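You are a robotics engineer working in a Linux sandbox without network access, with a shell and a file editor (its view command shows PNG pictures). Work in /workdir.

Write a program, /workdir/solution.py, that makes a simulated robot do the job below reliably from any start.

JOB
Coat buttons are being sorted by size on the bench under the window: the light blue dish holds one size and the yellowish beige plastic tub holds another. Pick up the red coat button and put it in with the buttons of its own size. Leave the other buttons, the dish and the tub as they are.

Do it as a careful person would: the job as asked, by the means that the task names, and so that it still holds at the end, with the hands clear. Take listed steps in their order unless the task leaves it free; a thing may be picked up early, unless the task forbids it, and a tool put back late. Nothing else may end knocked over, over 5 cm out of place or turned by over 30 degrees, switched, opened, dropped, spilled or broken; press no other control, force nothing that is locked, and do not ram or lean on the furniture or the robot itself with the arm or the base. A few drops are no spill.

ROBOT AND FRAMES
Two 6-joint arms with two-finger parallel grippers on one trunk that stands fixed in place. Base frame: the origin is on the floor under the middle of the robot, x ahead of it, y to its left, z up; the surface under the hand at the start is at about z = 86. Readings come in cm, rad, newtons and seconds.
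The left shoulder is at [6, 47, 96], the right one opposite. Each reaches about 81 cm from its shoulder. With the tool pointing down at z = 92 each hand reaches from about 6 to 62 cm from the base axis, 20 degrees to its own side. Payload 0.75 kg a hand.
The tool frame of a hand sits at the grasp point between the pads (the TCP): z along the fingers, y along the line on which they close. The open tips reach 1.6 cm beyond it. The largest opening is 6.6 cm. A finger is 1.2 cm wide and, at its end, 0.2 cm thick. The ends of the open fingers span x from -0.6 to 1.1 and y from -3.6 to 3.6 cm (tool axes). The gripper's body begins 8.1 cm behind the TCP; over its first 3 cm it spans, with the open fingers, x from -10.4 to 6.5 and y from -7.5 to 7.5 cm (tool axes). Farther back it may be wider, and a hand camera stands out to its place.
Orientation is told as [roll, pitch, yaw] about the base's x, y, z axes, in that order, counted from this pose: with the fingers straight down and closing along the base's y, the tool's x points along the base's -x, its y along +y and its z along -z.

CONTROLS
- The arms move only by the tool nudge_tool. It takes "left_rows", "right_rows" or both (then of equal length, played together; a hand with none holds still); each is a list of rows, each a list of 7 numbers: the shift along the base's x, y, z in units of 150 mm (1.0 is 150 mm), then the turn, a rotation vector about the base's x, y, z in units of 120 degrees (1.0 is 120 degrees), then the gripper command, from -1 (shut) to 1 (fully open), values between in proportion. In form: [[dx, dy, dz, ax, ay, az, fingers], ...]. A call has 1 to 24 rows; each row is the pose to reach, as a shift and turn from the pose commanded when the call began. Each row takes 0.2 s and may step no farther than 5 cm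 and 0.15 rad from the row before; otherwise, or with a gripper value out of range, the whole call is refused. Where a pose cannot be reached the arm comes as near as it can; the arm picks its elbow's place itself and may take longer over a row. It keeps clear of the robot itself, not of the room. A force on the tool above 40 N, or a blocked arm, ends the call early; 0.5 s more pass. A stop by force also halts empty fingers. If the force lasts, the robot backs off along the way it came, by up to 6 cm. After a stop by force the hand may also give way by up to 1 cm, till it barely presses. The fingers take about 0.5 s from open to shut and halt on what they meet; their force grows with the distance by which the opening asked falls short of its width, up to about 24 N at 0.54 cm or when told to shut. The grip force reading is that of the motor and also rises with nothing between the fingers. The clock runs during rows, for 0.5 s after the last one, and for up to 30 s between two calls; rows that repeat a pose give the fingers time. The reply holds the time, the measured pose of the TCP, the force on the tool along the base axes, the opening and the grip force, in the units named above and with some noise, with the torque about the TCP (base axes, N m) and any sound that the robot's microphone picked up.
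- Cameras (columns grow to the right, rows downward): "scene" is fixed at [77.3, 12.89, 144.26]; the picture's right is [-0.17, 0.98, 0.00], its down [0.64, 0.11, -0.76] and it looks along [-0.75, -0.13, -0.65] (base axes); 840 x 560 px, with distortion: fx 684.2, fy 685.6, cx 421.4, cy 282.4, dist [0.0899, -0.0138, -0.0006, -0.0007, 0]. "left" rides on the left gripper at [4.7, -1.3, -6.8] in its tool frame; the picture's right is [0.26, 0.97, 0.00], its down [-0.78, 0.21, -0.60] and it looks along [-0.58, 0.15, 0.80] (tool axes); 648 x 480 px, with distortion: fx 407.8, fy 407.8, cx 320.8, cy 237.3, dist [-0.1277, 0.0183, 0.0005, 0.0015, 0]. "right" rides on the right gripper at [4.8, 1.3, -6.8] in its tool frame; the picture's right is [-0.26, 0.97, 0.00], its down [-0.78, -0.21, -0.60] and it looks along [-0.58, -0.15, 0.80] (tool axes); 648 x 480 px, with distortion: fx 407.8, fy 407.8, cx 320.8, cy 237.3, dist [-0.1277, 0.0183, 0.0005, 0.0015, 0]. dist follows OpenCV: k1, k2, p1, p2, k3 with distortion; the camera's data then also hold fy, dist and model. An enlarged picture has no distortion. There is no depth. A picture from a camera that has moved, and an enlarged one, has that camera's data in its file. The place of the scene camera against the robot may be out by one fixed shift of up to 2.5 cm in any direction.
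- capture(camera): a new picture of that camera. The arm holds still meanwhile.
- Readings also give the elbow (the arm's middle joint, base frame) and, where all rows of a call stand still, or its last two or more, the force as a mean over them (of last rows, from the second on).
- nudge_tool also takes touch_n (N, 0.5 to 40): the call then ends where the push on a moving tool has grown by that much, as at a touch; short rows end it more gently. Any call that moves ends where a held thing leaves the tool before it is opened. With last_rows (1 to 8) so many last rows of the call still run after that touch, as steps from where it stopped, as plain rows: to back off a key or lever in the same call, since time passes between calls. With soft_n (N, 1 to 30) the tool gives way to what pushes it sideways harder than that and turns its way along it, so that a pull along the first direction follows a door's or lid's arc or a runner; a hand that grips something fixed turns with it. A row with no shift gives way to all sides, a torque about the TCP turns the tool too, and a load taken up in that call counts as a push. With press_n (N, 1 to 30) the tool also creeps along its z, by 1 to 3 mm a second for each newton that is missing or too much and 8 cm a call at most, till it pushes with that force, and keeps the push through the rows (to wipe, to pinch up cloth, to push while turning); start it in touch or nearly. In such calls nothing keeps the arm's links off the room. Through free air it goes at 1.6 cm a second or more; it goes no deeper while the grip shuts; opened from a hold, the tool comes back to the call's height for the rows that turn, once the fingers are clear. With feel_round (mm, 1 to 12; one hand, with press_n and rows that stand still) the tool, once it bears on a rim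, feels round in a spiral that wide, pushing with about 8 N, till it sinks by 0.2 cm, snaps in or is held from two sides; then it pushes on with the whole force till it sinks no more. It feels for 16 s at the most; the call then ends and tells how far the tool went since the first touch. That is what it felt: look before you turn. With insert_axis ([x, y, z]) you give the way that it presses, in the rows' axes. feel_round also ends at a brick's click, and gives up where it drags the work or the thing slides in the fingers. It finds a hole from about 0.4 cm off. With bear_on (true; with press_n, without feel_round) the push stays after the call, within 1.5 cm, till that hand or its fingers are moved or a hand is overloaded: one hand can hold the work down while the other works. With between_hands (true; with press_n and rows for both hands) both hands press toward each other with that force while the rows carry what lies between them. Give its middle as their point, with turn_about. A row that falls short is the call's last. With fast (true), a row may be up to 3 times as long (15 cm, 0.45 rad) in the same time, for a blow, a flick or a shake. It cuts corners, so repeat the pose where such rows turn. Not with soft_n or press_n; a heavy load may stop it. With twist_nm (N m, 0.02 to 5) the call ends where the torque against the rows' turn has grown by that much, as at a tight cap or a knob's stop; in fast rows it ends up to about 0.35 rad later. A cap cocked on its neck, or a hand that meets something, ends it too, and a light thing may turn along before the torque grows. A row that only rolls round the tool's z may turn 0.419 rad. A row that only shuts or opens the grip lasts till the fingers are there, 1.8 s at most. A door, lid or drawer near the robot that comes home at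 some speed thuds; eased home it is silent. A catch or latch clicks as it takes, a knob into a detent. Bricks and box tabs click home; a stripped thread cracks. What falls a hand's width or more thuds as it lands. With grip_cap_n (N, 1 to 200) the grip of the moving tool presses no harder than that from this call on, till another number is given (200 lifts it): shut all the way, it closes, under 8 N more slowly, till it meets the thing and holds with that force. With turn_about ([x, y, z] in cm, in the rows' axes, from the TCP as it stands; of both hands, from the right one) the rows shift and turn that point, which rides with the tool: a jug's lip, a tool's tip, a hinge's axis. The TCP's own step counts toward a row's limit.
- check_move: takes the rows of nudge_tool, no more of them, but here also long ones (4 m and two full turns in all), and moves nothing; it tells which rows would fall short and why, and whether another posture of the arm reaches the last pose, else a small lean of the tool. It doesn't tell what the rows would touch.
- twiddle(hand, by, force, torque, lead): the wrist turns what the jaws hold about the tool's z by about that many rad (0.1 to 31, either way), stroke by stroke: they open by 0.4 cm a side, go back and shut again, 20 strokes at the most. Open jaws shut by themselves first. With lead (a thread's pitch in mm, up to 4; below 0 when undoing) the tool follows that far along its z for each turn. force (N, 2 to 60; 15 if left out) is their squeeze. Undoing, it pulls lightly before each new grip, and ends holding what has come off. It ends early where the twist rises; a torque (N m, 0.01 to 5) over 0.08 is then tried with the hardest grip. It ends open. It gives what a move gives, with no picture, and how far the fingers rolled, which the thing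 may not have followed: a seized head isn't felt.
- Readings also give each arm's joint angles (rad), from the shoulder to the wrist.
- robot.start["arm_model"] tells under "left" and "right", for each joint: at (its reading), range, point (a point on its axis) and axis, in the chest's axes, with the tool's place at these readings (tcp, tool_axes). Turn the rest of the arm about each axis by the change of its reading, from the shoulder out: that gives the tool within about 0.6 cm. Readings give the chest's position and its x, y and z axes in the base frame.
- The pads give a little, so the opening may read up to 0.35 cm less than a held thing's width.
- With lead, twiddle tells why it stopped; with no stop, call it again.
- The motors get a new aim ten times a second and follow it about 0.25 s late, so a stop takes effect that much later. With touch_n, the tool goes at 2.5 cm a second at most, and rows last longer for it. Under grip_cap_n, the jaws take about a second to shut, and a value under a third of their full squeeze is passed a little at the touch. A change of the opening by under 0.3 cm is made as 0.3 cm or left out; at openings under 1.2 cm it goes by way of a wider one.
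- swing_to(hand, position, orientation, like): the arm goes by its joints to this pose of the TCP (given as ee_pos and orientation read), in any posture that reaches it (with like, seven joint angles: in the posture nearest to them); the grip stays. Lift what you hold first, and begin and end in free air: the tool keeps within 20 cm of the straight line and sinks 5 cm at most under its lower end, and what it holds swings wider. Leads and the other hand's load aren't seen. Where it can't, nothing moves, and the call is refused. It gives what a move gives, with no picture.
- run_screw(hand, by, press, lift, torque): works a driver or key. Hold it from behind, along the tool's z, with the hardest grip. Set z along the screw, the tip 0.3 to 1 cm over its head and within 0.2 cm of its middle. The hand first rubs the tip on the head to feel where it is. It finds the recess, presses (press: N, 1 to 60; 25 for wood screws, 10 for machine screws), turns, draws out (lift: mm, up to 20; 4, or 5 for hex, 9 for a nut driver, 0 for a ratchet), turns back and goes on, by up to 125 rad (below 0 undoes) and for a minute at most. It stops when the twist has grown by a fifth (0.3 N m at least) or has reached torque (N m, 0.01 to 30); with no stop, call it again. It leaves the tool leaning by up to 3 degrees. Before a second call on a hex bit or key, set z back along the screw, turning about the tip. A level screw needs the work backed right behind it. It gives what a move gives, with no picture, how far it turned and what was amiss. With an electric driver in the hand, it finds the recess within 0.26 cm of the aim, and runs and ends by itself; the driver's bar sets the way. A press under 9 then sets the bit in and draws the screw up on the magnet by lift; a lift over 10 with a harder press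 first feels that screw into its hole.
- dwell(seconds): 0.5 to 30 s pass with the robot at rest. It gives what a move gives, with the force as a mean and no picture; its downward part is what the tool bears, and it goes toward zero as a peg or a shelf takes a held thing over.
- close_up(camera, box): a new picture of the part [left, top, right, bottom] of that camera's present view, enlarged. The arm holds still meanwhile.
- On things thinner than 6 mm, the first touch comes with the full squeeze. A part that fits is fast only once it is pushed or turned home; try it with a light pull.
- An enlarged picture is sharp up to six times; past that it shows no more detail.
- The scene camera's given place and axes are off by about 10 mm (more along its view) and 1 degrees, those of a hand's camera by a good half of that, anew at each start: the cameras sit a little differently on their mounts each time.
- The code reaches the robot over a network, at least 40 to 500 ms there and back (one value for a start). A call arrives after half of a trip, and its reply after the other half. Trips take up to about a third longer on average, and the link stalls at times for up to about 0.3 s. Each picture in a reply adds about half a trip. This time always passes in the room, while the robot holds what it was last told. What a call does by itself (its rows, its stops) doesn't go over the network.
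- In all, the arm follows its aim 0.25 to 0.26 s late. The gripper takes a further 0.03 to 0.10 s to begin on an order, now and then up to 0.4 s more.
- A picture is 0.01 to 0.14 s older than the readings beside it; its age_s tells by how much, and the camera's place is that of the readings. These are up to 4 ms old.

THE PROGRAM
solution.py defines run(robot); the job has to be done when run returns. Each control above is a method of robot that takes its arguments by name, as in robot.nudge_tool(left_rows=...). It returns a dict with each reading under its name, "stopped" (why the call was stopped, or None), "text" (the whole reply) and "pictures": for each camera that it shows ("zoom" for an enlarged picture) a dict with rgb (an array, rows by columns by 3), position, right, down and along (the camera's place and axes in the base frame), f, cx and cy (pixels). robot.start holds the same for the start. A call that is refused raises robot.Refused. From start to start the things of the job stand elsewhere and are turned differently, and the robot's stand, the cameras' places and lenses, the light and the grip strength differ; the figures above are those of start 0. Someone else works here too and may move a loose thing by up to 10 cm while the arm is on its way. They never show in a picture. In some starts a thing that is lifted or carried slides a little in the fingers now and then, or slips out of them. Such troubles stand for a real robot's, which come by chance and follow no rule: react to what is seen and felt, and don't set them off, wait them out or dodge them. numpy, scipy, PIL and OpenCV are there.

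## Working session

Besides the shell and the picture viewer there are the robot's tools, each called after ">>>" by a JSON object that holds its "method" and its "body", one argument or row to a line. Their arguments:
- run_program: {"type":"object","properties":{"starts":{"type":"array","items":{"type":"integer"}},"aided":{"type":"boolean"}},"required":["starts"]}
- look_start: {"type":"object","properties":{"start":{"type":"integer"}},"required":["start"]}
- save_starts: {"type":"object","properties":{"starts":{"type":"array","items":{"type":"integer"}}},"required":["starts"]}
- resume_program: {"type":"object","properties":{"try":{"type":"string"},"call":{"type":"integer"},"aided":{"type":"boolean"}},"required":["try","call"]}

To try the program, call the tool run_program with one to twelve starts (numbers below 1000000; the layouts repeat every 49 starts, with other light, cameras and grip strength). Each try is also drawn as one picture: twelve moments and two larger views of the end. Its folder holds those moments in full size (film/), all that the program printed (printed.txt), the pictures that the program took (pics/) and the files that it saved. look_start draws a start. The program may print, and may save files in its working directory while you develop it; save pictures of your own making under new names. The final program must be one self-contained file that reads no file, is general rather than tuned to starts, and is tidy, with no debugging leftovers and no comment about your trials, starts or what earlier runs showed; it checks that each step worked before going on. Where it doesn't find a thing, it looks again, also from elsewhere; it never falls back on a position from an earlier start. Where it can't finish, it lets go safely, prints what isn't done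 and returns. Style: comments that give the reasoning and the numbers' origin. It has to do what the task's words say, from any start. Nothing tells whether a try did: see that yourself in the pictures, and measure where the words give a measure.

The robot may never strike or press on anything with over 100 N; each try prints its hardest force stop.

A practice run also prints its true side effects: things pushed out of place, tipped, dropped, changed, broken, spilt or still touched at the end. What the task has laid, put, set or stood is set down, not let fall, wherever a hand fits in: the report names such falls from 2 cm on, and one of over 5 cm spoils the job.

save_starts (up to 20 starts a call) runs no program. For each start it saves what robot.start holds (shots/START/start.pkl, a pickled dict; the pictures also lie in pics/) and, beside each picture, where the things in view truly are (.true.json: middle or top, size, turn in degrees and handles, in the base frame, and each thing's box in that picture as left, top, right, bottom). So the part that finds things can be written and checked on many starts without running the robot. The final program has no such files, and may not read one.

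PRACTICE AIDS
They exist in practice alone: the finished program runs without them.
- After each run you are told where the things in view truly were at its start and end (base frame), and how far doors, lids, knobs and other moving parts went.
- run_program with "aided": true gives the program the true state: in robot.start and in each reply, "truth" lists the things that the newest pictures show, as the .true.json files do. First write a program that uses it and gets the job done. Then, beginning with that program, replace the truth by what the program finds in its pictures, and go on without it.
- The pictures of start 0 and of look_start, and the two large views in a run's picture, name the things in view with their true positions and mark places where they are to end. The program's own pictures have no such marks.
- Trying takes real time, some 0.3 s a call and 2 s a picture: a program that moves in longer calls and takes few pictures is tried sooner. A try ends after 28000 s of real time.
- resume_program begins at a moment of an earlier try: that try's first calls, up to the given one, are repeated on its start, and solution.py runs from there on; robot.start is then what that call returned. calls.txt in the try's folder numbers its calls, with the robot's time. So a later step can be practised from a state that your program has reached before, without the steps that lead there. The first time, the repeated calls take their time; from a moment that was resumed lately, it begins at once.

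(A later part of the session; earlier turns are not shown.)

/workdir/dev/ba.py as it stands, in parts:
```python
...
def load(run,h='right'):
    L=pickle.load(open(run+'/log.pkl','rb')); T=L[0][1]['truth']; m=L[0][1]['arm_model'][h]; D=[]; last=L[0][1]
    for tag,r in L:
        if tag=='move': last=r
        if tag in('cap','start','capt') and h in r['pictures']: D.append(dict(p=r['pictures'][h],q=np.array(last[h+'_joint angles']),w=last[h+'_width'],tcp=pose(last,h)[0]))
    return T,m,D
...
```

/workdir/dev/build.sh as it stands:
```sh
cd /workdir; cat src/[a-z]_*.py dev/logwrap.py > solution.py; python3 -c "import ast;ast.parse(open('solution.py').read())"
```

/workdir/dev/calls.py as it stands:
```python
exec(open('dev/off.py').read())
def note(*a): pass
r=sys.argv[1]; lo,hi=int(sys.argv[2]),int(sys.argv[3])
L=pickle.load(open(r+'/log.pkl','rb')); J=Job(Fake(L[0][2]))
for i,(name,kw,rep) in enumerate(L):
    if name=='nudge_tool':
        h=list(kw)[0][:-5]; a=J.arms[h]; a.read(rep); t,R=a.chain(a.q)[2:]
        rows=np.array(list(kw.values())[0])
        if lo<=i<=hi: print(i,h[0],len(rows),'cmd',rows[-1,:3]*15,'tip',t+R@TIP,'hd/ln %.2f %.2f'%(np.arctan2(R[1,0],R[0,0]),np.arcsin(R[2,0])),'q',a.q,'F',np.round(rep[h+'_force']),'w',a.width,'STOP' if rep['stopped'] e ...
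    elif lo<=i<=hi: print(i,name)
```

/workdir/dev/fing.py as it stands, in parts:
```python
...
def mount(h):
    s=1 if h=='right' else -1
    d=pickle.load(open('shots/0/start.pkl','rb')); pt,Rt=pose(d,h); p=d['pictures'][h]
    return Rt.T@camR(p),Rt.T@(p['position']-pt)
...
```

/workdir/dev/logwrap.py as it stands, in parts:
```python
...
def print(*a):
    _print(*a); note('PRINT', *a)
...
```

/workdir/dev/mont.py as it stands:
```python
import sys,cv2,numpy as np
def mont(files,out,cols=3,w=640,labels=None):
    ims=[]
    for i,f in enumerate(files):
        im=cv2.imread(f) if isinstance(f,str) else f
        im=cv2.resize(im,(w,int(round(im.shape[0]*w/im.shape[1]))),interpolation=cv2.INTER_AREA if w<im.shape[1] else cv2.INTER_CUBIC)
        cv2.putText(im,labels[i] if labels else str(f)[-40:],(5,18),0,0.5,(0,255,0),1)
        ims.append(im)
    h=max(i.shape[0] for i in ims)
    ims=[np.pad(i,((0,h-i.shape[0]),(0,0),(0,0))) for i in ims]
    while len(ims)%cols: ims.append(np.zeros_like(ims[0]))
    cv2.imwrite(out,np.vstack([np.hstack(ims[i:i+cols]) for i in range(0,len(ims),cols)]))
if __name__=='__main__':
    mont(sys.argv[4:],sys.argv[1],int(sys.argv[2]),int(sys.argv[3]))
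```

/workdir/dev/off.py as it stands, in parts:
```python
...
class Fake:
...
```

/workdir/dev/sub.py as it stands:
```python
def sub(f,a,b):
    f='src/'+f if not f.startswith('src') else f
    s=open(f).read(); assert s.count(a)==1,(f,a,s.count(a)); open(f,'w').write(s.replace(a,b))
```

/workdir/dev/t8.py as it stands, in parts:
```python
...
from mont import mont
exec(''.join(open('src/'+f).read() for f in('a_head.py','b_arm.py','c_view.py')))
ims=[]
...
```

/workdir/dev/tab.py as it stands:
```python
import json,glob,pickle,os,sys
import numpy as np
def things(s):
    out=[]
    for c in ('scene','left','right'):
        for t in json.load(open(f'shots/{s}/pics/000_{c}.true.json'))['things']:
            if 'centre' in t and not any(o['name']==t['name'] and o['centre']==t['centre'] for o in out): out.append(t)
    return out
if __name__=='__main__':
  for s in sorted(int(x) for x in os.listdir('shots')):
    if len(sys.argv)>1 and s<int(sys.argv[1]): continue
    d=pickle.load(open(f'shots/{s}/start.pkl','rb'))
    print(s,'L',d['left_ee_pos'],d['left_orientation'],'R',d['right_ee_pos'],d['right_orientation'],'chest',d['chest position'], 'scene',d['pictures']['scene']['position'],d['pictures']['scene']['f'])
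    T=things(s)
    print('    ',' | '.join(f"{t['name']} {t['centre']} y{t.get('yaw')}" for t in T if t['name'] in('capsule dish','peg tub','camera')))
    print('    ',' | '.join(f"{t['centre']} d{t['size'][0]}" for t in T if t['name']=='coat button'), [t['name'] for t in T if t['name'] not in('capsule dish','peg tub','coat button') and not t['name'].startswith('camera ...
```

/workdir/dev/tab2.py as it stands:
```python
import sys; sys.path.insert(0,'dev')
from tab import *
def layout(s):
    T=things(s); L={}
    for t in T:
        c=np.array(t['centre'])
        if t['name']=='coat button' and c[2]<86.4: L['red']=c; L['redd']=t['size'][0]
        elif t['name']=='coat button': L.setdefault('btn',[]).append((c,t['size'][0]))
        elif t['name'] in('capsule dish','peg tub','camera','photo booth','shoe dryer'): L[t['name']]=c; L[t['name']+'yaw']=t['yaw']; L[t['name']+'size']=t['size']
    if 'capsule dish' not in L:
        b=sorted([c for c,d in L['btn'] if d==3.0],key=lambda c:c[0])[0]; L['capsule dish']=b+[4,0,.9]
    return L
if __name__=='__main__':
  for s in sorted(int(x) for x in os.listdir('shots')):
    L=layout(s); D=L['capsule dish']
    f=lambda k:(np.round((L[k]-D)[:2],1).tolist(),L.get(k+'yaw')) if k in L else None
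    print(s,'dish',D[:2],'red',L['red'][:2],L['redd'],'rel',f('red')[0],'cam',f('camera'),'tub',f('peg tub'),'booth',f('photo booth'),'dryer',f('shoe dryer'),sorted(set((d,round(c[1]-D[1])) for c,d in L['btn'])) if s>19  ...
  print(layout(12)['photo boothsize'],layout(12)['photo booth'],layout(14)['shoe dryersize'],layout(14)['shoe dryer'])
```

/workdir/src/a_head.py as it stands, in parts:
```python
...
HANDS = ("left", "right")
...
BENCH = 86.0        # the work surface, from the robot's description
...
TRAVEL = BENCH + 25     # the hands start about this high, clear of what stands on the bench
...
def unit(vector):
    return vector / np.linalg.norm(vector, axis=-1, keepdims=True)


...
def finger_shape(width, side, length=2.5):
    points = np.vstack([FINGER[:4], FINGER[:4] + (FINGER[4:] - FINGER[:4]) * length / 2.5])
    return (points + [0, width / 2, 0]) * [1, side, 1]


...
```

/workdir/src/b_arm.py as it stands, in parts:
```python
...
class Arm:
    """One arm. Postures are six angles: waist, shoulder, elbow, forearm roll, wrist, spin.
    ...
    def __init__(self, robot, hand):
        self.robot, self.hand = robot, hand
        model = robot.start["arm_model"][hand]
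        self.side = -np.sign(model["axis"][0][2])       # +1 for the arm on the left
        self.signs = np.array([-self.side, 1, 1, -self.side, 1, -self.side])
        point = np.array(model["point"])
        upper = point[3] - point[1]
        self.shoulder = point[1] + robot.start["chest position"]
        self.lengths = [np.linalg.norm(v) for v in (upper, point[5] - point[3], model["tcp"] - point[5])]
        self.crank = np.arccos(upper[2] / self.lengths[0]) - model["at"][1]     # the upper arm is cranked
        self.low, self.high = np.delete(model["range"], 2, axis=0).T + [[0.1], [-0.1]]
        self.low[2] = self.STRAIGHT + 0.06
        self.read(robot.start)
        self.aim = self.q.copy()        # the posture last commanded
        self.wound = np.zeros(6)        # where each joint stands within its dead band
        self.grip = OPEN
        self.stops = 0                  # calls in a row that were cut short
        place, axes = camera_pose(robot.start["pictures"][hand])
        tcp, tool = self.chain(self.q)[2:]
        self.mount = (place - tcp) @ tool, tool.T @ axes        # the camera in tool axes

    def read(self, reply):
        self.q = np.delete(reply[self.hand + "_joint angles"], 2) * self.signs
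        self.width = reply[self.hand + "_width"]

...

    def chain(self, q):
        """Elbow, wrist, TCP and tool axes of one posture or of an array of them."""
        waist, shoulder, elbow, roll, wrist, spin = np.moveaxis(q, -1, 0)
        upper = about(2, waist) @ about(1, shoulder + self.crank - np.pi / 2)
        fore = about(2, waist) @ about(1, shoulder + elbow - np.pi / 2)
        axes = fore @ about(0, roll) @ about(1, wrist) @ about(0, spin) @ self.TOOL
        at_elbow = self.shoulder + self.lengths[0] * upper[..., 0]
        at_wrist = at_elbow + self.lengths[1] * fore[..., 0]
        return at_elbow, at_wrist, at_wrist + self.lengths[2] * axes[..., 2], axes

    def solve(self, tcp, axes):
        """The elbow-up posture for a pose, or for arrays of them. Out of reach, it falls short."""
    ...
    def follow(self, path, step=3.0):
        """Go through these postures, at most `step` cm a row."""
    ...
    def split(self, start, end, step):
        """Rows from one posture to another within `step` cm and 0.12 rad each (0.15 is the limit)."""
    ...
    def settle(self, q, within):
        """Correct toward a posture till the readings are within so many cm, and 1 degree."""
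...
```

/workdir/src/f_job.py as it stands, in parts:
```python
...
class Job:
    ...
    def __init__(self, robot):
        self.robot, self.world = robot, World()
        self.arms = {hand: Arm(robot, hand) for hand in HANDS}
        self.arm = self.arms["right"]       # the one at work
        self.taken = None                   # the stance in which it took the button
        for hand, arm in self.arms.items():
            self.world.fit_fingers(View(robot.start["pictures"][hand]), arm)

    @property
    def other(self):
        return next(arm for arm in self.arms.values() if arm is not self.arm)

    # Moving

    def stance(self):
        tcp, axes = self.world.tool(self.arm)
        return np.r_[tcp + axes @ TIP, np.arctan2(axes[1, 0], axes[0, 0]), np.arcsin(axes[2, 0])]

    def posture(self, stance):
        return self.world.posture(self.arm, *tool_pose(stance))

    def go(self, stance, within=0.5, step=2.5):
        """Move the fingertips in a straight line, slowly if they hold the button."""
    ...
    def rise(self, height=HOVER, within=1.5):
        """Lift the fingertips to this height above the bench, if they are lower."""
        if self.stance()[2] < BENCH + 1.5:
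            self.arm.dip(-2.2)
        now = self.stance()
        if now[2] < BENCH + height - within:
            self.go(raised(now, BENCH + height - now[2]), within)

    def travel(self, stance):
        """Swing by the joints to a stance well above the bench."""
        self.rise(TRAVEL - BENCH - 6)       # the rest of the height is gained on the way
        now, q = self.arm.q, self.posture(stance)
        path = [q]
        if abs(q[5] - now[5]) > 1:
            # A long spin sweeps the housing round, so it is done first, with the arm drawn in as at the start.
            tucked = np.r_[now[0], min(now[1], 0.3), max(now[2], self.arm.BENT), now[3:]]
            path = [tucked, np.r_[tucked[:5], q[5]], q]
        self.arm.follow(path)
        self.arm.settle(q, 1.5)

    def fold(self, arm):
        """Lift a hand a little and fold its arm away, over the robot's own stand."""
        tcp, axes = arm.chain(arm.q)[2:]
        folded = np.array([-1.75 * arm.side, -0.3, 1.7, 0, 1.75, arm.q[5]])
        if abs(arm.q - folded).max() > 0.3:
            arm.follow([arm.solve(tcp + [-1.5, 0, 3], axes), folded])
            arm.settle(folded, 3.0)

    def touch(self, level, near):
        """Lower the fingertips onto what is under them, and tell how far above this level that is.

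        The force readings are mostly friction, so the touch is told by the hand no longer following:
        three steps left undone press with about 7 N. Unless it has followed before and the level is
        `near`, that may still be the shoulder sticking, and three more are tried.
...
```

```bash
cd /workdir; python3 - <<'EOF'
import pickle,json,glob,numpy as np,sys,collections
sys.path.insert(0,'dev')
from tab2 import layout
np.set_printoptions(precision=1,suppress=True,linewidth=200)
cl=collections.Counter(); cr=collections.Counter(); booth={}; odd=[]
for n in sorted(int(d.split('/')[1]) for d in glob.glob('shots/*')):
    try: s=pickle.load(open(f'shots/{n}/start.pkl','rb')); T=layout(n)
    except Exception as e: print(n,'err',e); continue
    ql=np.delete(s['left_joint angles'],2); qr=np.delete(s['right_joint angles'],2)
    cl[round(ql[0]/.175)]+=1; cr[round(qr[0]/.175)]+=1
    if 'photo booth' in T: booth[n%49]=T['photo booth'][:2]
    D=T['capsule dish'][:2]
    if n>48:
        T0=layout(n%49)
        if np.linalg.norm(T0['capsule dish']-T['capsule dish'])>.3 or np.linalg.norm(T0.get('red',0)-T.get('red',0))>.3: print('differs',n,T0['capsule dish'],T['capsule dish'],T0.get('red'),T.get('red'))
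    if ql[0]<.6 or qr[0]<.6 or ql[1]<-.1 or qr[1]<-.1: print(n,n%49,'L',np.array(s['left_ee_pos']),np.round(ql,2).tolist(),'R',np.array(s['right_ee_pos']),np.round(qr,2).tolist(),'dish',D)
print(sorted(cl.items()),sorted(cr.items()))
for k,v in sorted(booth.items()): print(k,v,layout(k)['capsule dish'][:2],end=' | ')
EOF
```

```text
18 18 L [ 28.6   5.2 107.6] [1.08, 0.46, 0.86, 0.0, 1.83, 1.07] R [ 39.5 -35.5 111.3] [0.33, 0.0, 1.39, -0.0, 1.76, 0.33] dish [ 50.  -12.3]
60 11 L [ 25.9  64.3 107.5] [-0.72, -0.31, 1.84, -0.0, 1.61, -0.72] R [ 26.4 -12.  110. ] [1.04, 0.18, 1.21, 0.0, 1.76, 1.04] dish [ 68.1 -10. ]
113 15 L [ 25.   65.5 107.8] [-0.77, -0.31, 1.83, -0.0, 1.62, -0.77] R [ 27.7  -8.5 107.6] [1.06, 0.31, 1.1, 0.0, 1.74, 1.06] dish [66.3 -5. ]
207 11 L [ 25.9  64.4 107.8] [-0.72, -0.31, 1.83, -0.0, 1.62, -0.72] R [ 26.6 -11.4 110.6] [1.04, 0.21, 1.14, 0.0, 1.8, 1.04] dish [ 68.1 -10. ]
214 18 L [ 28.7   3.8 107.5] [1.09, 0.53, 0.75, 0.0, 1.88, 1.08] R [ 36.5 -32.  111.6] [0.46, -0.04, 1.44, -0.0, 1.76, 0.46] dish [ 50.  -12.3]
256 11 L [ 26.   64.5 107.9] [-0.72, -0.31, 1.83, 0.0, 1.62, -0.72] R [ 30.7 -17.6 107.7] [0.87, 0.1, 1.4, 0.0, 1.66, 0.87] dish [ 68.1 -10. ]
260 15 L [ 25.   65.4 107.8] [-0.77, -0.31, 1.83, -0.0, 1.62, -0.77] R [ 26.1 -12.6 107.7] [1.04, 0.14, 1.33, 0.0, 1.68, 1.04] dish [66.3 -5. ]
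274 29 L [ 25.   65.8 107. ] [-0.78, -0.28, 1.84, 0.0, 1.62, -0.78] R [ 26.6 -11.6 107.6] [1.04, 0.19, 1.28, 0.0, 1.69, 1.04] dish [61.8 -5. ]
305 11 L [ 25.8  64.4 107.5] [-0.72, -0.31, 1.84, 0.0, 1.61, -0.71] R [ 27.  -10.6 107.6] [1.05, 0.22, 1.23, 0.0, 1.7, 1.04] dish [ 68.1 -10. ]
312 18 L [ 28.6   4.8 107.6] [1.08, 0.48, 0.83, 0.0, 1.84, 1.08] R [ 41.2 -37.5 107.7] [0.26, 0.03, 1.48, -0.0, 1.65, 0.26] dish [ 50.  -12.3]
358 15 L [ 25.1  65.4 106.8] [-0.77, -0.28, 1.84, 0.0, 1.62, -0.77] R [ 27.8  -8.2 110.9] [1.06, 0.35, 0.92, 0.0, 1.88, 1.05] dish [66.3 -5. ]
[(-4, 8), (4, 6), (5, 27), (6, 56)] [(2, 2), (3, 1), (4, 5), (5, 23), (6, 66)]
3 [48.3 40. ] [45.  -8.6] | 9 [53.3 55. ] [50.   6.1] | 11 [53.3 50. ] [ 68.1 -10. ] | 12 [48.3 50. ] [45.   3.4] | 15 [58.3 55. ] [66.3 -5. ] | 29 [58.3 55. ] [61.8 -5. ] | 
```

```bash
cd /workdir; cat > /tmp/e2.py <<'EOF'
exec(open('dev/sub.py').read())
sub('b_arm.py', '''        self.crank = np.arccos(upper[2] / self.lengths[0]) - model["at"][1]     # the upper arm is cranked
''', '''        # The upper arm is cranked: it leans out, toward the wrist, by more than the shoulder reads.
        self.crank = np.arctan2(upper[:2] @ unit((point[5] - point[1])[:2]), upper[2]) - model["at"][1]
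''')
EOF
python3 /tmp/e2.py
cat > dev/t22.py <<'EOF'
exec(open('dev/off.py').read())
def note(*a): pass
E=[]
for d in glob.glob('shots/*'):
    s=pickle.load(open(d+'/start.pkl','rb'))
    for h in HANDS:
        a=Arm(Fake(s),h); t,R=a.chain(a.q)[2:]
        E.append([a.crank,*a.lengths,np.linalg.norm(t-s[h+'_ee_pos']),*a.mount[0],a.side*(1 if h=='left' else -1),abs(a.solve(t,R)-a.q).max()])
E=np.array(E); np.set_printoptions(precision=3); print(E.min(0),E.max(0),sep='\n')
EOF
python3 dev/t22.py
cat > dev/booth.py <<'EOF'
exec(open('dev/off.py').read())
def note(*a): pass
BOOTH={3:(48.3,40),9:(53.3,55),11:(53.3,50),12:(48.3,50),15:(58.3,55),29:(58.3,55),36:(58.3,50),27:(58.3,55),21:(58.3,55),31:(58.3,50)}
def boxd(p,lo,hi): return np.linalg.norm(np.maximum(np.maximum(np.array(lo)-p,p-np.array(hi)),0),axis=-1)
def booth(p,b):
    x0,x1,y0,y1=b[0]-18.25,b[0]+21.75,b[1]-20,b[1]+20
    return np.min([boxd(p,[x0,y0,86],[x0+1.4,y0+1.4,129]),boxd(p,[x0,y0,127.5],[x1,y1,129.2]),boxd(p,[x0,y1-1,86],[x1,y1,129]),boxd(p,[x0,y0,86],[x1,y1,90]),boxd(p,[x0-3.5,b[1]+2,86],[x0,b[1]+18,92])],axis=0)
T_=np.array([[x,y,z] for z in(-8.1,-11,-14) for x,y in [(x,y) for x in np.linspace(-10.4,7,8) for y in(-2.5,2.5)]+[(x,y) for x in(-2,2) for y in np.linspace(-7.5,7.5,7)]])
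def room(arm,q,b):
    e,w,t,R=arm.chain(q)
    parts={'body':(t+T_@R.T,0),'fing':(t+np.vstack([finger_shape(6.6,sd,l) for sd in(-1,1) for l in(2.5,5,8)])@R.T,0),'wrist':(np.linspace(t-11*R[:,2],w,5),3.5),'fore':(np.linspace(w,e,20),3),'upper':(np.linspace(arm.shoulder,e,10),3.5)}
    return min((booth(P,b).min()-rad,pn) for pn,(P,rad) in parts.items())
def check(r):
    L=pickle.load(open(r+'/log.pkl','rb')); s=int(r.split('start')[1])%49; J=Job(Fake(L[0][2])); out=[]
    for i,(name,kw,rep) in enumerate(L):
        if name!='nudge_tool': continue
        arm=J.arms[list(kw)[0][:-5]]; q0=arm.q; arm.read(rep)
        out.append((*min(room(arm,q,BOOTH[s]) for q in np.linspace(q0,arm.q,max(2,int(abs(q0-arm.q).max()/.05)))),i,arm.hand[0]))
    print(r,' '.join('%.1f %s@%d%s'%o for o in sorted(out)[:6]))
if __name__=='__main__':
    for r in sys.argv[1:]: check(r)
EOF
python3 dev/booth.py runs/013_start11 runs/011_start64 runs/018_start29 runs/018_start31 runs/017_start76 runs/018_start21 runs/022_start183 runs/018_start3 runs/023_start156 runs/023_start159 runs/023_start158 runs/023_start162
```

```text
[ 0.196 30.579 29.99  19.969  0.011  4.527 -1.382 -6.835  1.     0.   ]
[ 0.196 30.591 30.011 19.982  0.105  4.903  1.332 -6.394  1.     0.   ]
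runs/013_start11 3.3 fore@65l 3.3 fore@67l 3.3 fore@68l 3.3 fore@69l 3.3 fore@70l 3.3 fore@71l
runs/011_start64 9.5 fore@21l 9.5 fore@23l 12.7 fore@43l 12.7 fore@44l 12.8 fore@38l 12.8 fore@39l
runs/018_start29 11.9 fore@23l 11.9 fore@25l 12.6 fore@21l 12.6 fore@20l 12.9 fore@19l 13.8 fore@33l
runs/018_start31 3.8 body@23l 3.8 body@25l 6.6 body@27l 6.6 body@28l 7.1 body@30l 7.1 body@31l
runs/017_start76 10.5 fore@23l 10.5 fore@25l 11.4 fore@21l 11.6 fore@20l 11.7 fore@19l 13.5 fore@35l
runs/018_start21 5.3 body@1l 9.7 body@23l 9.7 body@24l 9.8 body@26l 11.4 body@21l 11.6 fore@20l
runs/022_start183 3.6 fing@23l 3.6 fing@25l 3.9 fing@22l 5.2 body@33l 5.2 body@34l 5.2 body@35l
runs/018_start3 4.2 body@1l 8.5 fing@31r 8.5 fing@32r 8.6 fing@30r 8.6 fing@28r 8.6 fing@29r
runs/023_start156 9.5 body@23l 9.5 body@25l 9.5 fore@56l 9.5 fore@57l 9.6 fore@50l 9.6 fore@51l
runs/023_start159 1.0 body@1l 10.3 body@38r 10.3 body@39r 10.3 body@37r 10.4 body@40r 10.4 body@43r
runs/023_start158 -2.4 wrist@1l -1.3 wrist@2l 0.0 body@3l 5.5 body@51l 5.5 body@53l 5.8 body@44l
runs/023_start162 0.0 body@1l 7.1 fore@105l 7.1 fore@107l 7.4 fore@82l 7.4 fore@83l 7.5 fore@101l
```

```bash
cd /workdir; cat > dev/t23.py <<'EOF'
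__name__='x'
exec(open('dev/booth.py').read())
for n in (60,113,274):
    s=pickle.load(open(f'shots/{n}/start.pkl','rb')); a=Arm(Fake(s),'left'); q=a.q
    folded=np.array([-1.75,-.3,1.7,0,1.75,q[5]])
    for sh,el in((-.3,1.7),(-.5,1.85),(-.6,1.9),(-.7,1.95),(-.8,2.05)):
        path=[q]+[np.r_[w,sh,el,0,np.pi-sh-el,q[5]] for w in(q[0],-1.2)]+[folded]
        t=a.chain(path[1])[2]; out=[]
        for b in((48.3,50),(48.3,55),(53.3,50),(53.3,45),(48.3,40),(58.3,55)):
            out.append('%.1f %s'%min(room(a,x,b) for p0,p1 in zip(path[1:],path[2:]) for x in np.linspace(p0,p1,30)))
        print(n,sh,el,'r %.1f z %.1f'%(np.linalg.norm((t-a.shoulder)[:2]),t[2]),out)
    break
EOF
python3 dev/t23.py; cat dev/t15.py
```

```text
60 -0.3 1.7 r 26.4 z 111.6 ['-3.4 wrist', '-3.4 wrist', '-0.8 wrist', '-0.8 wrist', '-3.4 wrist', '0.3 body']
60 -0.5 1.85 r 20.1 z 111.8 ['0.0 body', '0.0 body', '1.7 body', '1.7 body', '0.0 body', '4.4 body']
60 -0.6 1.9 r 16.9 z 112.2 ['1.3 body', '0.0 body', '2.6 body', '2.6 body', '0.1 body', '7.4 body']
60 -0.7 1.95 r 13.7 z 112.3 ['1.3 body', '1.3 body', '5.5 body', '5.5 body', '1.3 body', '10.4 body']
60 -0.8 2.05 r 11.1 z 110.7 ['4.0 body', '4.0 body', '8.4 body', '8.4 body', '4.0 body', '13.2 body']
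# replay a run's pictures up to the first plan (or the given call), and print the planner's choice
exec(open('dev/off.py').read())
def note(*a): pass
for r in sys.argv[1:]:
    L=pickle.load(open(r+'/log.pkl','rb')); t=open(r+'/out.txt').read(); t=t[:re.search('^(arms|   option)',t,re.M).start()]
    at=int(re.findall(r'call (\d+)',t)[-1])
    J=Job(Fake(L[0][2])); W=J.world
    for i,(name,kw,rep) in enumerate(L[:at+1]):
        if name=='nudge_tool':
            a=J.arms[list(kw)[0][:-5]]; a.read(rep); a.grip=(list(kw.values())[0][-1][6]+1)/2*OPEN
        if name=='capture':
            h=kw['camera']; v=View(rep['pictures'][h]); W.learn(v,J.arms[h])
    t0=time.time(); arm,st=plan_job(W,J.arm,J.other,'dish'); t1=time.time()
    other=J.arms['left' if arm.hand=='right' else 'right']
    print(r,'%.1fs'%(t1-t0),arm.hand,st,'deliver',*plan_delivery(W,arm,other,'dish',st),'dish',W['dish'],'%.1fs'%(time.time()-t1))
```

```bash
cd /workdir; cat > /tmp/e3.py <<'EOF'
exec(open('dev/sub.py').read())
sub('f_job.py', '''        tcp, axes = arm.chain(arm.q)[2:]
        folded = np.array([-1.75 * arm.side, -0.3, 1.7, 0, 1.75, arm.q[5]])
        if abs(arm.q - folded).max() > 0.3:
            arm.follow([arm.solve(tcp + [-1.5, 0, 3], axes), folded])
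            arm.settle(folded, 3.0)
''', '''        tcp, axes = arm.chain(arm.q)[2:]
        folded = np.array([-1.75 * arm.side, -0.3, 1.7, 0, 1.75, arm.q[5]])
        way = [arm.solve(tcp + [-1.5, 0, 3], axes)]
        if arm.turned_out:
            # It has to swing past whatever stands ahead of its shoulder. With the hand drawn in to 12 cm,
            # the housing, 10.4 cm long, stays short of the bench.
            way = [np.array([waist, -0.75, 2.0, 0, 1.9, arm.q[5]]) for waist in (arm.q[0], -1.2 * arm.side)]
        if abs(arm.q - folded).max() > 0.3:
            arm.follow([*way, folded])
            arm.settle(folded, 3.0)
''')
sub('f_job.py', '''        self.rise(TRAVEL - BENCH - 6)       # the rest of the height is gained on the way
''', '''        self.rise(TRAVEL - BENCH - 6)       # the rest of the height is gained on the way
        if self.arm.turned_out:
            self.fold(self.arm)
''')
sub('b_arm.py', '''    def chain(self, q):
''', '''    @property
    def turned_out(self):
        """Pointing away from the robot's middle, as it may at the start."""
        return self.q[0] * self.side > 0.2

    def chain(self, q):
''')
EOF
python3 /tmp/e3.py; bash dev/build.sh; python3 dev/t15.py runs/023_start158 runs/023_start162
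```

```text
runs/023_start158 4.8s left [57.78  6.14 86.   -0.17  0.49] deliver [48.    3.   86.   -0.51  0.35] 82.21012122901489 dish [68.91 -9.84 -0.  ] 2.2s
runs/023_start162 1.8s left [57.36  7.59 86.   -0.85  0.42] deliver [50.    3.   86.   -0.99  0.35] 54.564689744071785 dish [67.2  -5.09 -0.  ] 0.7s
```

>>> {"method": "run_program", "body": {
  "starts": [158,162]
}}

```text
start 158: the program ran to its end; ended at 266 s after 138 calls; force stops 0; side effects: none; picture: runs/027_start158/film.png
truly, at the start (base frame, cm): coat button middle [56.9, 6.0, 86.2], turned 88.0 degrees; capsule dish top [68.1, -10.0, 86.3], turned 0.0 degrees; photo booth turntable dial middle [30.6, 64.0, 89.1], turned to 0.0 degrees (shut 0.0, open 90.0); photo booth light switch middle [31.2, 56.5, 89.1], turned to -7.0 degrees (shut -7.0, open 7.0); photo booth middle [53.4, 50.1, 107.6], turned -90.0 degrees; photo booth turntable middle [55.2, 50.1, 89.9], turned to -0.1 degrees (shut 0.0, open 360.0); coat button middle [64.1, -10.0, 86.6], turned 0.0 degrees; coat button middle [64.1, -34.0, 86.6], turned 0.0 degrees; capsule dish middle [68.1, -10.0, 87.5], turned 0.0 degrees
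truly, at the end (base frame, cm): coat button middle [67.6, -10.0, 86.6], turned 66.0 degrees; capsule dish top [68.1, -9.9, 86.3], turned 1.0 degrees; coat button middle [64.1, -9.9, 86.6], turned 1.0 degrees; capsule dish middle [68.1, -9.9, 87.5], turned 1.0 degrees; camera shutter button middle [69.1, 8.0, 103.6], slid to -0.0 (shut 0.0, open 0.2); coat button middle [72.1, -9.8, 86.6], turned 1.0 degrees; peg tub middle [68.1, -34.0, 88.5], turned 0.0 degrees; camera power switch middle [76.6, 8.0, 103.9], turned to -7.0 degrees (shut -7.0, open 7.0); camera middle [73.1, 7.0, 94.6], turned -180.0 degrees; coat button middle [72.1, -34.0, 86.6], turned 0.0 degrees; camera lens cap middle [73.4, 14.4, 99.2], turned to 0.0 degrees (shut 0.0, open 110.0)
truly, parts that move: photo booth turntable dial turns from 0 (shut) to 90 (open) degrees: 0 at the start, 0 to 0 on the way, 0 at the end; photo booth light switch turns from -7 (shut) to 7 (open) degrees: -7 at the start, -7 to -7 on the way, -7 at the end; photo booth turntable turns from 0 (shut) to 360 (open) degrees: -0.1 at the start, -0.1 to -0.1 on the way, -0.1 at the end; camera shutter button slides from 0 (shut) to 2 (open) mm: -0 at the start, -0 to -0 on the way, -0 at the end; camera power switch turns from -7 (shut) to 7 (open) degrees: -7 at the start, -7 to -7 on the way, -7 at the end; camera lens cap turns from 0 (shut) to 110 (open) degrees: 0 at the start, 0 to 0 on the way, 0 at the end; shoe dryer lid turns from 0 (shut) to 80 (open) degrees: -0 at the start, -0 to -0 on the way, -0 at the end
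The red button is 2.9 cm across; 3.0 cm in the dish, 2.1 cm in the tub
The red button lies in the dish.

start 162: the program ran to its end; ended at 212 s after 129 calls; force stops 0; side effects: none; picture: runs/027_start162/film.png
truly, at the start (base frame, cm): coat button middle [56.5, 7.6, 86.2], turned 5.0 degrees; capsule dish top [66.3, -5.0, 86.3], turned 0.0 degrees; photo booth turntable dial middle [35.5, 69.0, 89.1], turned to 0.0 degrees (shut 0.0, open 90.0); photo booth light switch middle [36.1, 61.5, 89.1], turned to -7.0 degrees (shut -7.0, open 7.0); photo booth middle [58.3, 55.0, 107.6], turned -90.0 degrees; photo booth turntable middle [60.0, 55.0, 89.9], turned to 0.0 degrees (shut 0.0, open 360.0); coat button middle [62.3, -5.0, 86.6], turned 0.0 degrees; capsule dish middle [66.3, -5.0, 87.5], turned 0.0 degrees; camera shutter button middle [67.3, 13.0, 103.6], slid to -0.0 (shut 0.0, open 0.2)
truly, at the end (base frame, cm): coat button middle [65.7, -5.7, 86.6], turned -20.0 degrees; capsule dish top [66.4, -5.5, 86.3], turned 1.0 degrees; coat button middle [62.4, -5.4, 86.6], turned 0.0 degrees; capsule dish middle [66.4, -5.5, 87.5], turned 1.0 degrees; camera shutter button middle [67.3, 13.0, 103.6], slid to -0.0 (shut 0.0, open 0.2); coat button middle [70.4, -5.4, 86.6], turned 0.0 degrees; peg tub middle [66.3, -29.0, 88.5], turned 0.0 degrees; camera power switch middle [74.8, 13.0, 103.9], turned to -7.0 degrees (shut -7.0, open 7.0); coat button middle [70.3, -29.0, 86.6], turned 0.0 degrees; camera middle [71.3, 12.0, 94.6], turned -180.0 degrees; camera lens cap middle [71.6, 19.4, 99.2], turned to 0.0 degrees (shut 0.0, open 110.0)
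truly, parts that move: photo booth turntable dial turns from 0 (shut) to 90 (open) degrees: 0 at the start, 0 to 0 on the way, 0 at the end; photo booth light switch turns from -7 (shut) to 7 (open) degrees: -7 at the start, -7 to -7 on the way, -7 at the end; photo booth turntable turns from 0 (shut) to 360 (open) degrees: 0 at the start, 0 to 0 on the way, 0 at the end; camera shutter button slides from 0 (shut) to 2 (open) mm: -0 at the start, -0 to -0 on the way, -0 at the end; camera power switch turns from -7 (shut) to 7 (open) degrees: -7 at the start, -7 to -7 on the way, -7 at the end; camera lens cap turns from 0 (shut) to 110 (open) degrees: 0 at the start, 0 to 0 on the way, 0 at the end; shoe dryer lid turns from 0 (shut) to 80 (open) degrees: -0 at the start, -0 to -0 on the way, -0 at the end
The red button is 3.0 cm across; 2.8 cm in the dish, 2.0 cm in the tub
The red button lies in the dish.
```

```bash
cd /workdir; python3 dev/booth.py runs/027_start158 runs/027_start162; python3 dev/clear.py runs/027_start158 runs/027_start162; for r in 158 162; do grep -E '^(pick|lay|   option|   total|grip|offset|STOP|PRINT)' runs/027_start$r/out.txt | cut -c1-120; done; python3 dev/calls.py runs/027_start158 0 5 | cut -c1-150
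```

```text
runs/027_start158 2.1 body@1l 3.5 fore@27l 3.5 fore@29l 3.6 fore@26l 4.7 fore@24l 4.7 fore@23l
runs/027_start162 4.5 body@1l 10.3 fore@24l 10.3 fore@26l 10.6 fore@23l 10.7 fore@22l 11.0 fore@27l
runs/027_start158 body/booth? 0.0@26l fing/booth? 0.0@26l wrist/booth? 0.5@27l fore/booth? 3.6@26l fing/leg 7.7@39l
runs/027_start162 body/booth? 0.4@27l fing/booth? 2.8@27l wrist/booth? 4.4@27l fore/booth? 4.8@24l fing/dryer 7.2@11r
PRINT The red button is 2.9 cm across; 3.0 cm in the dish, 2.1 cm in the tub
   option left [57.18  6.27 86.   -0.17  0.52] 6.28
   total 26.92
   option left [57.18  6.27 86.   -0.87  0.49] 23.56
   total 49.75
   option left [57.23  6.15 86.   -0.17  0.52] 3.41
   total 25.67
   option left [57.23  6.15 86.   -0.87  0.42] 20.37
   total 48.91
pick left [57.23  6.15 86.   -0.17  0.52]
offset 0.26 0.03 0.29
grip 2.7
lay [48.    3.   86.   -0.51  0.31] 22.85
   option left [48.42  2.5  86.   -0.51  0.31] 0.04
   total 20.85
   option left [48.42  2.5  86.   -1.01  0.31] 2.79
   total 26.39
   option right [48.42  2.5  86.    0.66  0.42] 4.22
   total 15.6
   option right [48.42  2.5  86.    1.06  0.42] 6.89
   total 23.9
   option right [48.39  2.23 86.    0.66  0.42] 1.03
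   total 11.23
   option left [48.39  2.23 86.   -0.51  0.35] 3.06
   total 22.65
   option right [48.39  2.23 86.    1.06  0.42] 3.7
   total 19.74
   option left [48.39  2.23 86.   -1.01  0.31] 5.83
   total 28.2
pick right [48.39  2.23 86.    0.66  0.42]
offset 0.38 0.12 0.1
offset 0.02 -0.06 0.05
grip 2.91
lay [ 68.17 -10.64  86.4    0.33   0.66] 10.64
PRINT The red button lies in the dish.
PRINT The red button is 3.0 cm across; 2.8 cm in the dish, 2.0 cm in the tub
   option left [57.26  7.66 86.   -0.05  0.52] 7.08
   total 40.58
   option left [57.26  7.66 86.   -0.85  0.42] 14.64
   total 50.97
   option left [56.89  7.46 86.   -0.06  0.56] 5.03
   total 38.46
   option left [56.89  7.46 86.   -0.86  0.49] 14.09
   total 50.75
pick left [56.89  7.46 86.   -0.06  0.56]
offset 0.23 0.03 0.06
grip 2.7
lay [48.    3.   86.   -0.51  0.31] 34.06
   option left [48.33  2.81 86.   -0.51  0.31] 0.02
   total 31.67
   option left [48.33  2.81 86.   -1.01  0.45] 3.78
   total 38.54
   option right [48.33  2.81 86.    0.67  0.42] 4.31
   total 26.62
   option right [48.33  2.81 86.    1.07  0.42] 6.98
   total 35.36
   option right [48.32  2.75 86.    0.67  0.42] 1.28
   total 23.47
   option left [48.32  2.75 86.   -0.51  0.31] 3.02
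   total 34.56
   option right [48.32  2.75 86.    1.07  0.42] 3.95
   total 32.19
   option left [48.32  2.75 86.   -1.01  0.45] 6.78
   total 41.43
pick right [48.32  2.75 86.    0.67  0.42]
offset 0.09 -0.15 0.05
grip 2.9
lay [66.21 -4.85 86.4   0.41  0.73] 22.88
PRINT The red button lies in the dish.
0 start
1 l 20 cmd [-13.05 -27.13   3.89] tip [ 12.9   37.09 109.91] hd/ln 1.47 0.00 q [-0.95 -0.76  2.   -0.    1.9   0.72] F [ 3.  1. -1.] w 6.6 
2 l 10 cmd [-11.59 -16.24  -0.26] tip [  1.18  21.06 109.57] hd/ln 0.68 0.01 q [-1.75 -0.29  1.71  0.    1.75  0.71] F [ 3.  9. -7.] w 6.6 
3 r 20 cmd [0. 0. 0.] tip [ 30.57 -17.25 106.11] hd/ln -1.05 -0.01 q [ 0.87  0.11  1.37  0.02  1.69 -1.22] F [ -9. -11.  -9.] w 6.6 
4 r 20 cmd [15.48  2.17  3.53] tip [ 46.16 -15.01 109.28] hd/ln 0.43 0.37 q [ 0.72  0.31  1.03 -0.13  1.45 -2.85] F [-14. -12.  -9.] w 6.6 
5 r 2 cmd [ 2.53 -0.16  0.8 ] tip [ 48.96 -14.99 109.89] hd/ln 0.40 0.44 q [ 0.7   0.35  0.97 -0.15  1.41 -2.84] F [-17. -13. -11.] w 6.6 
```

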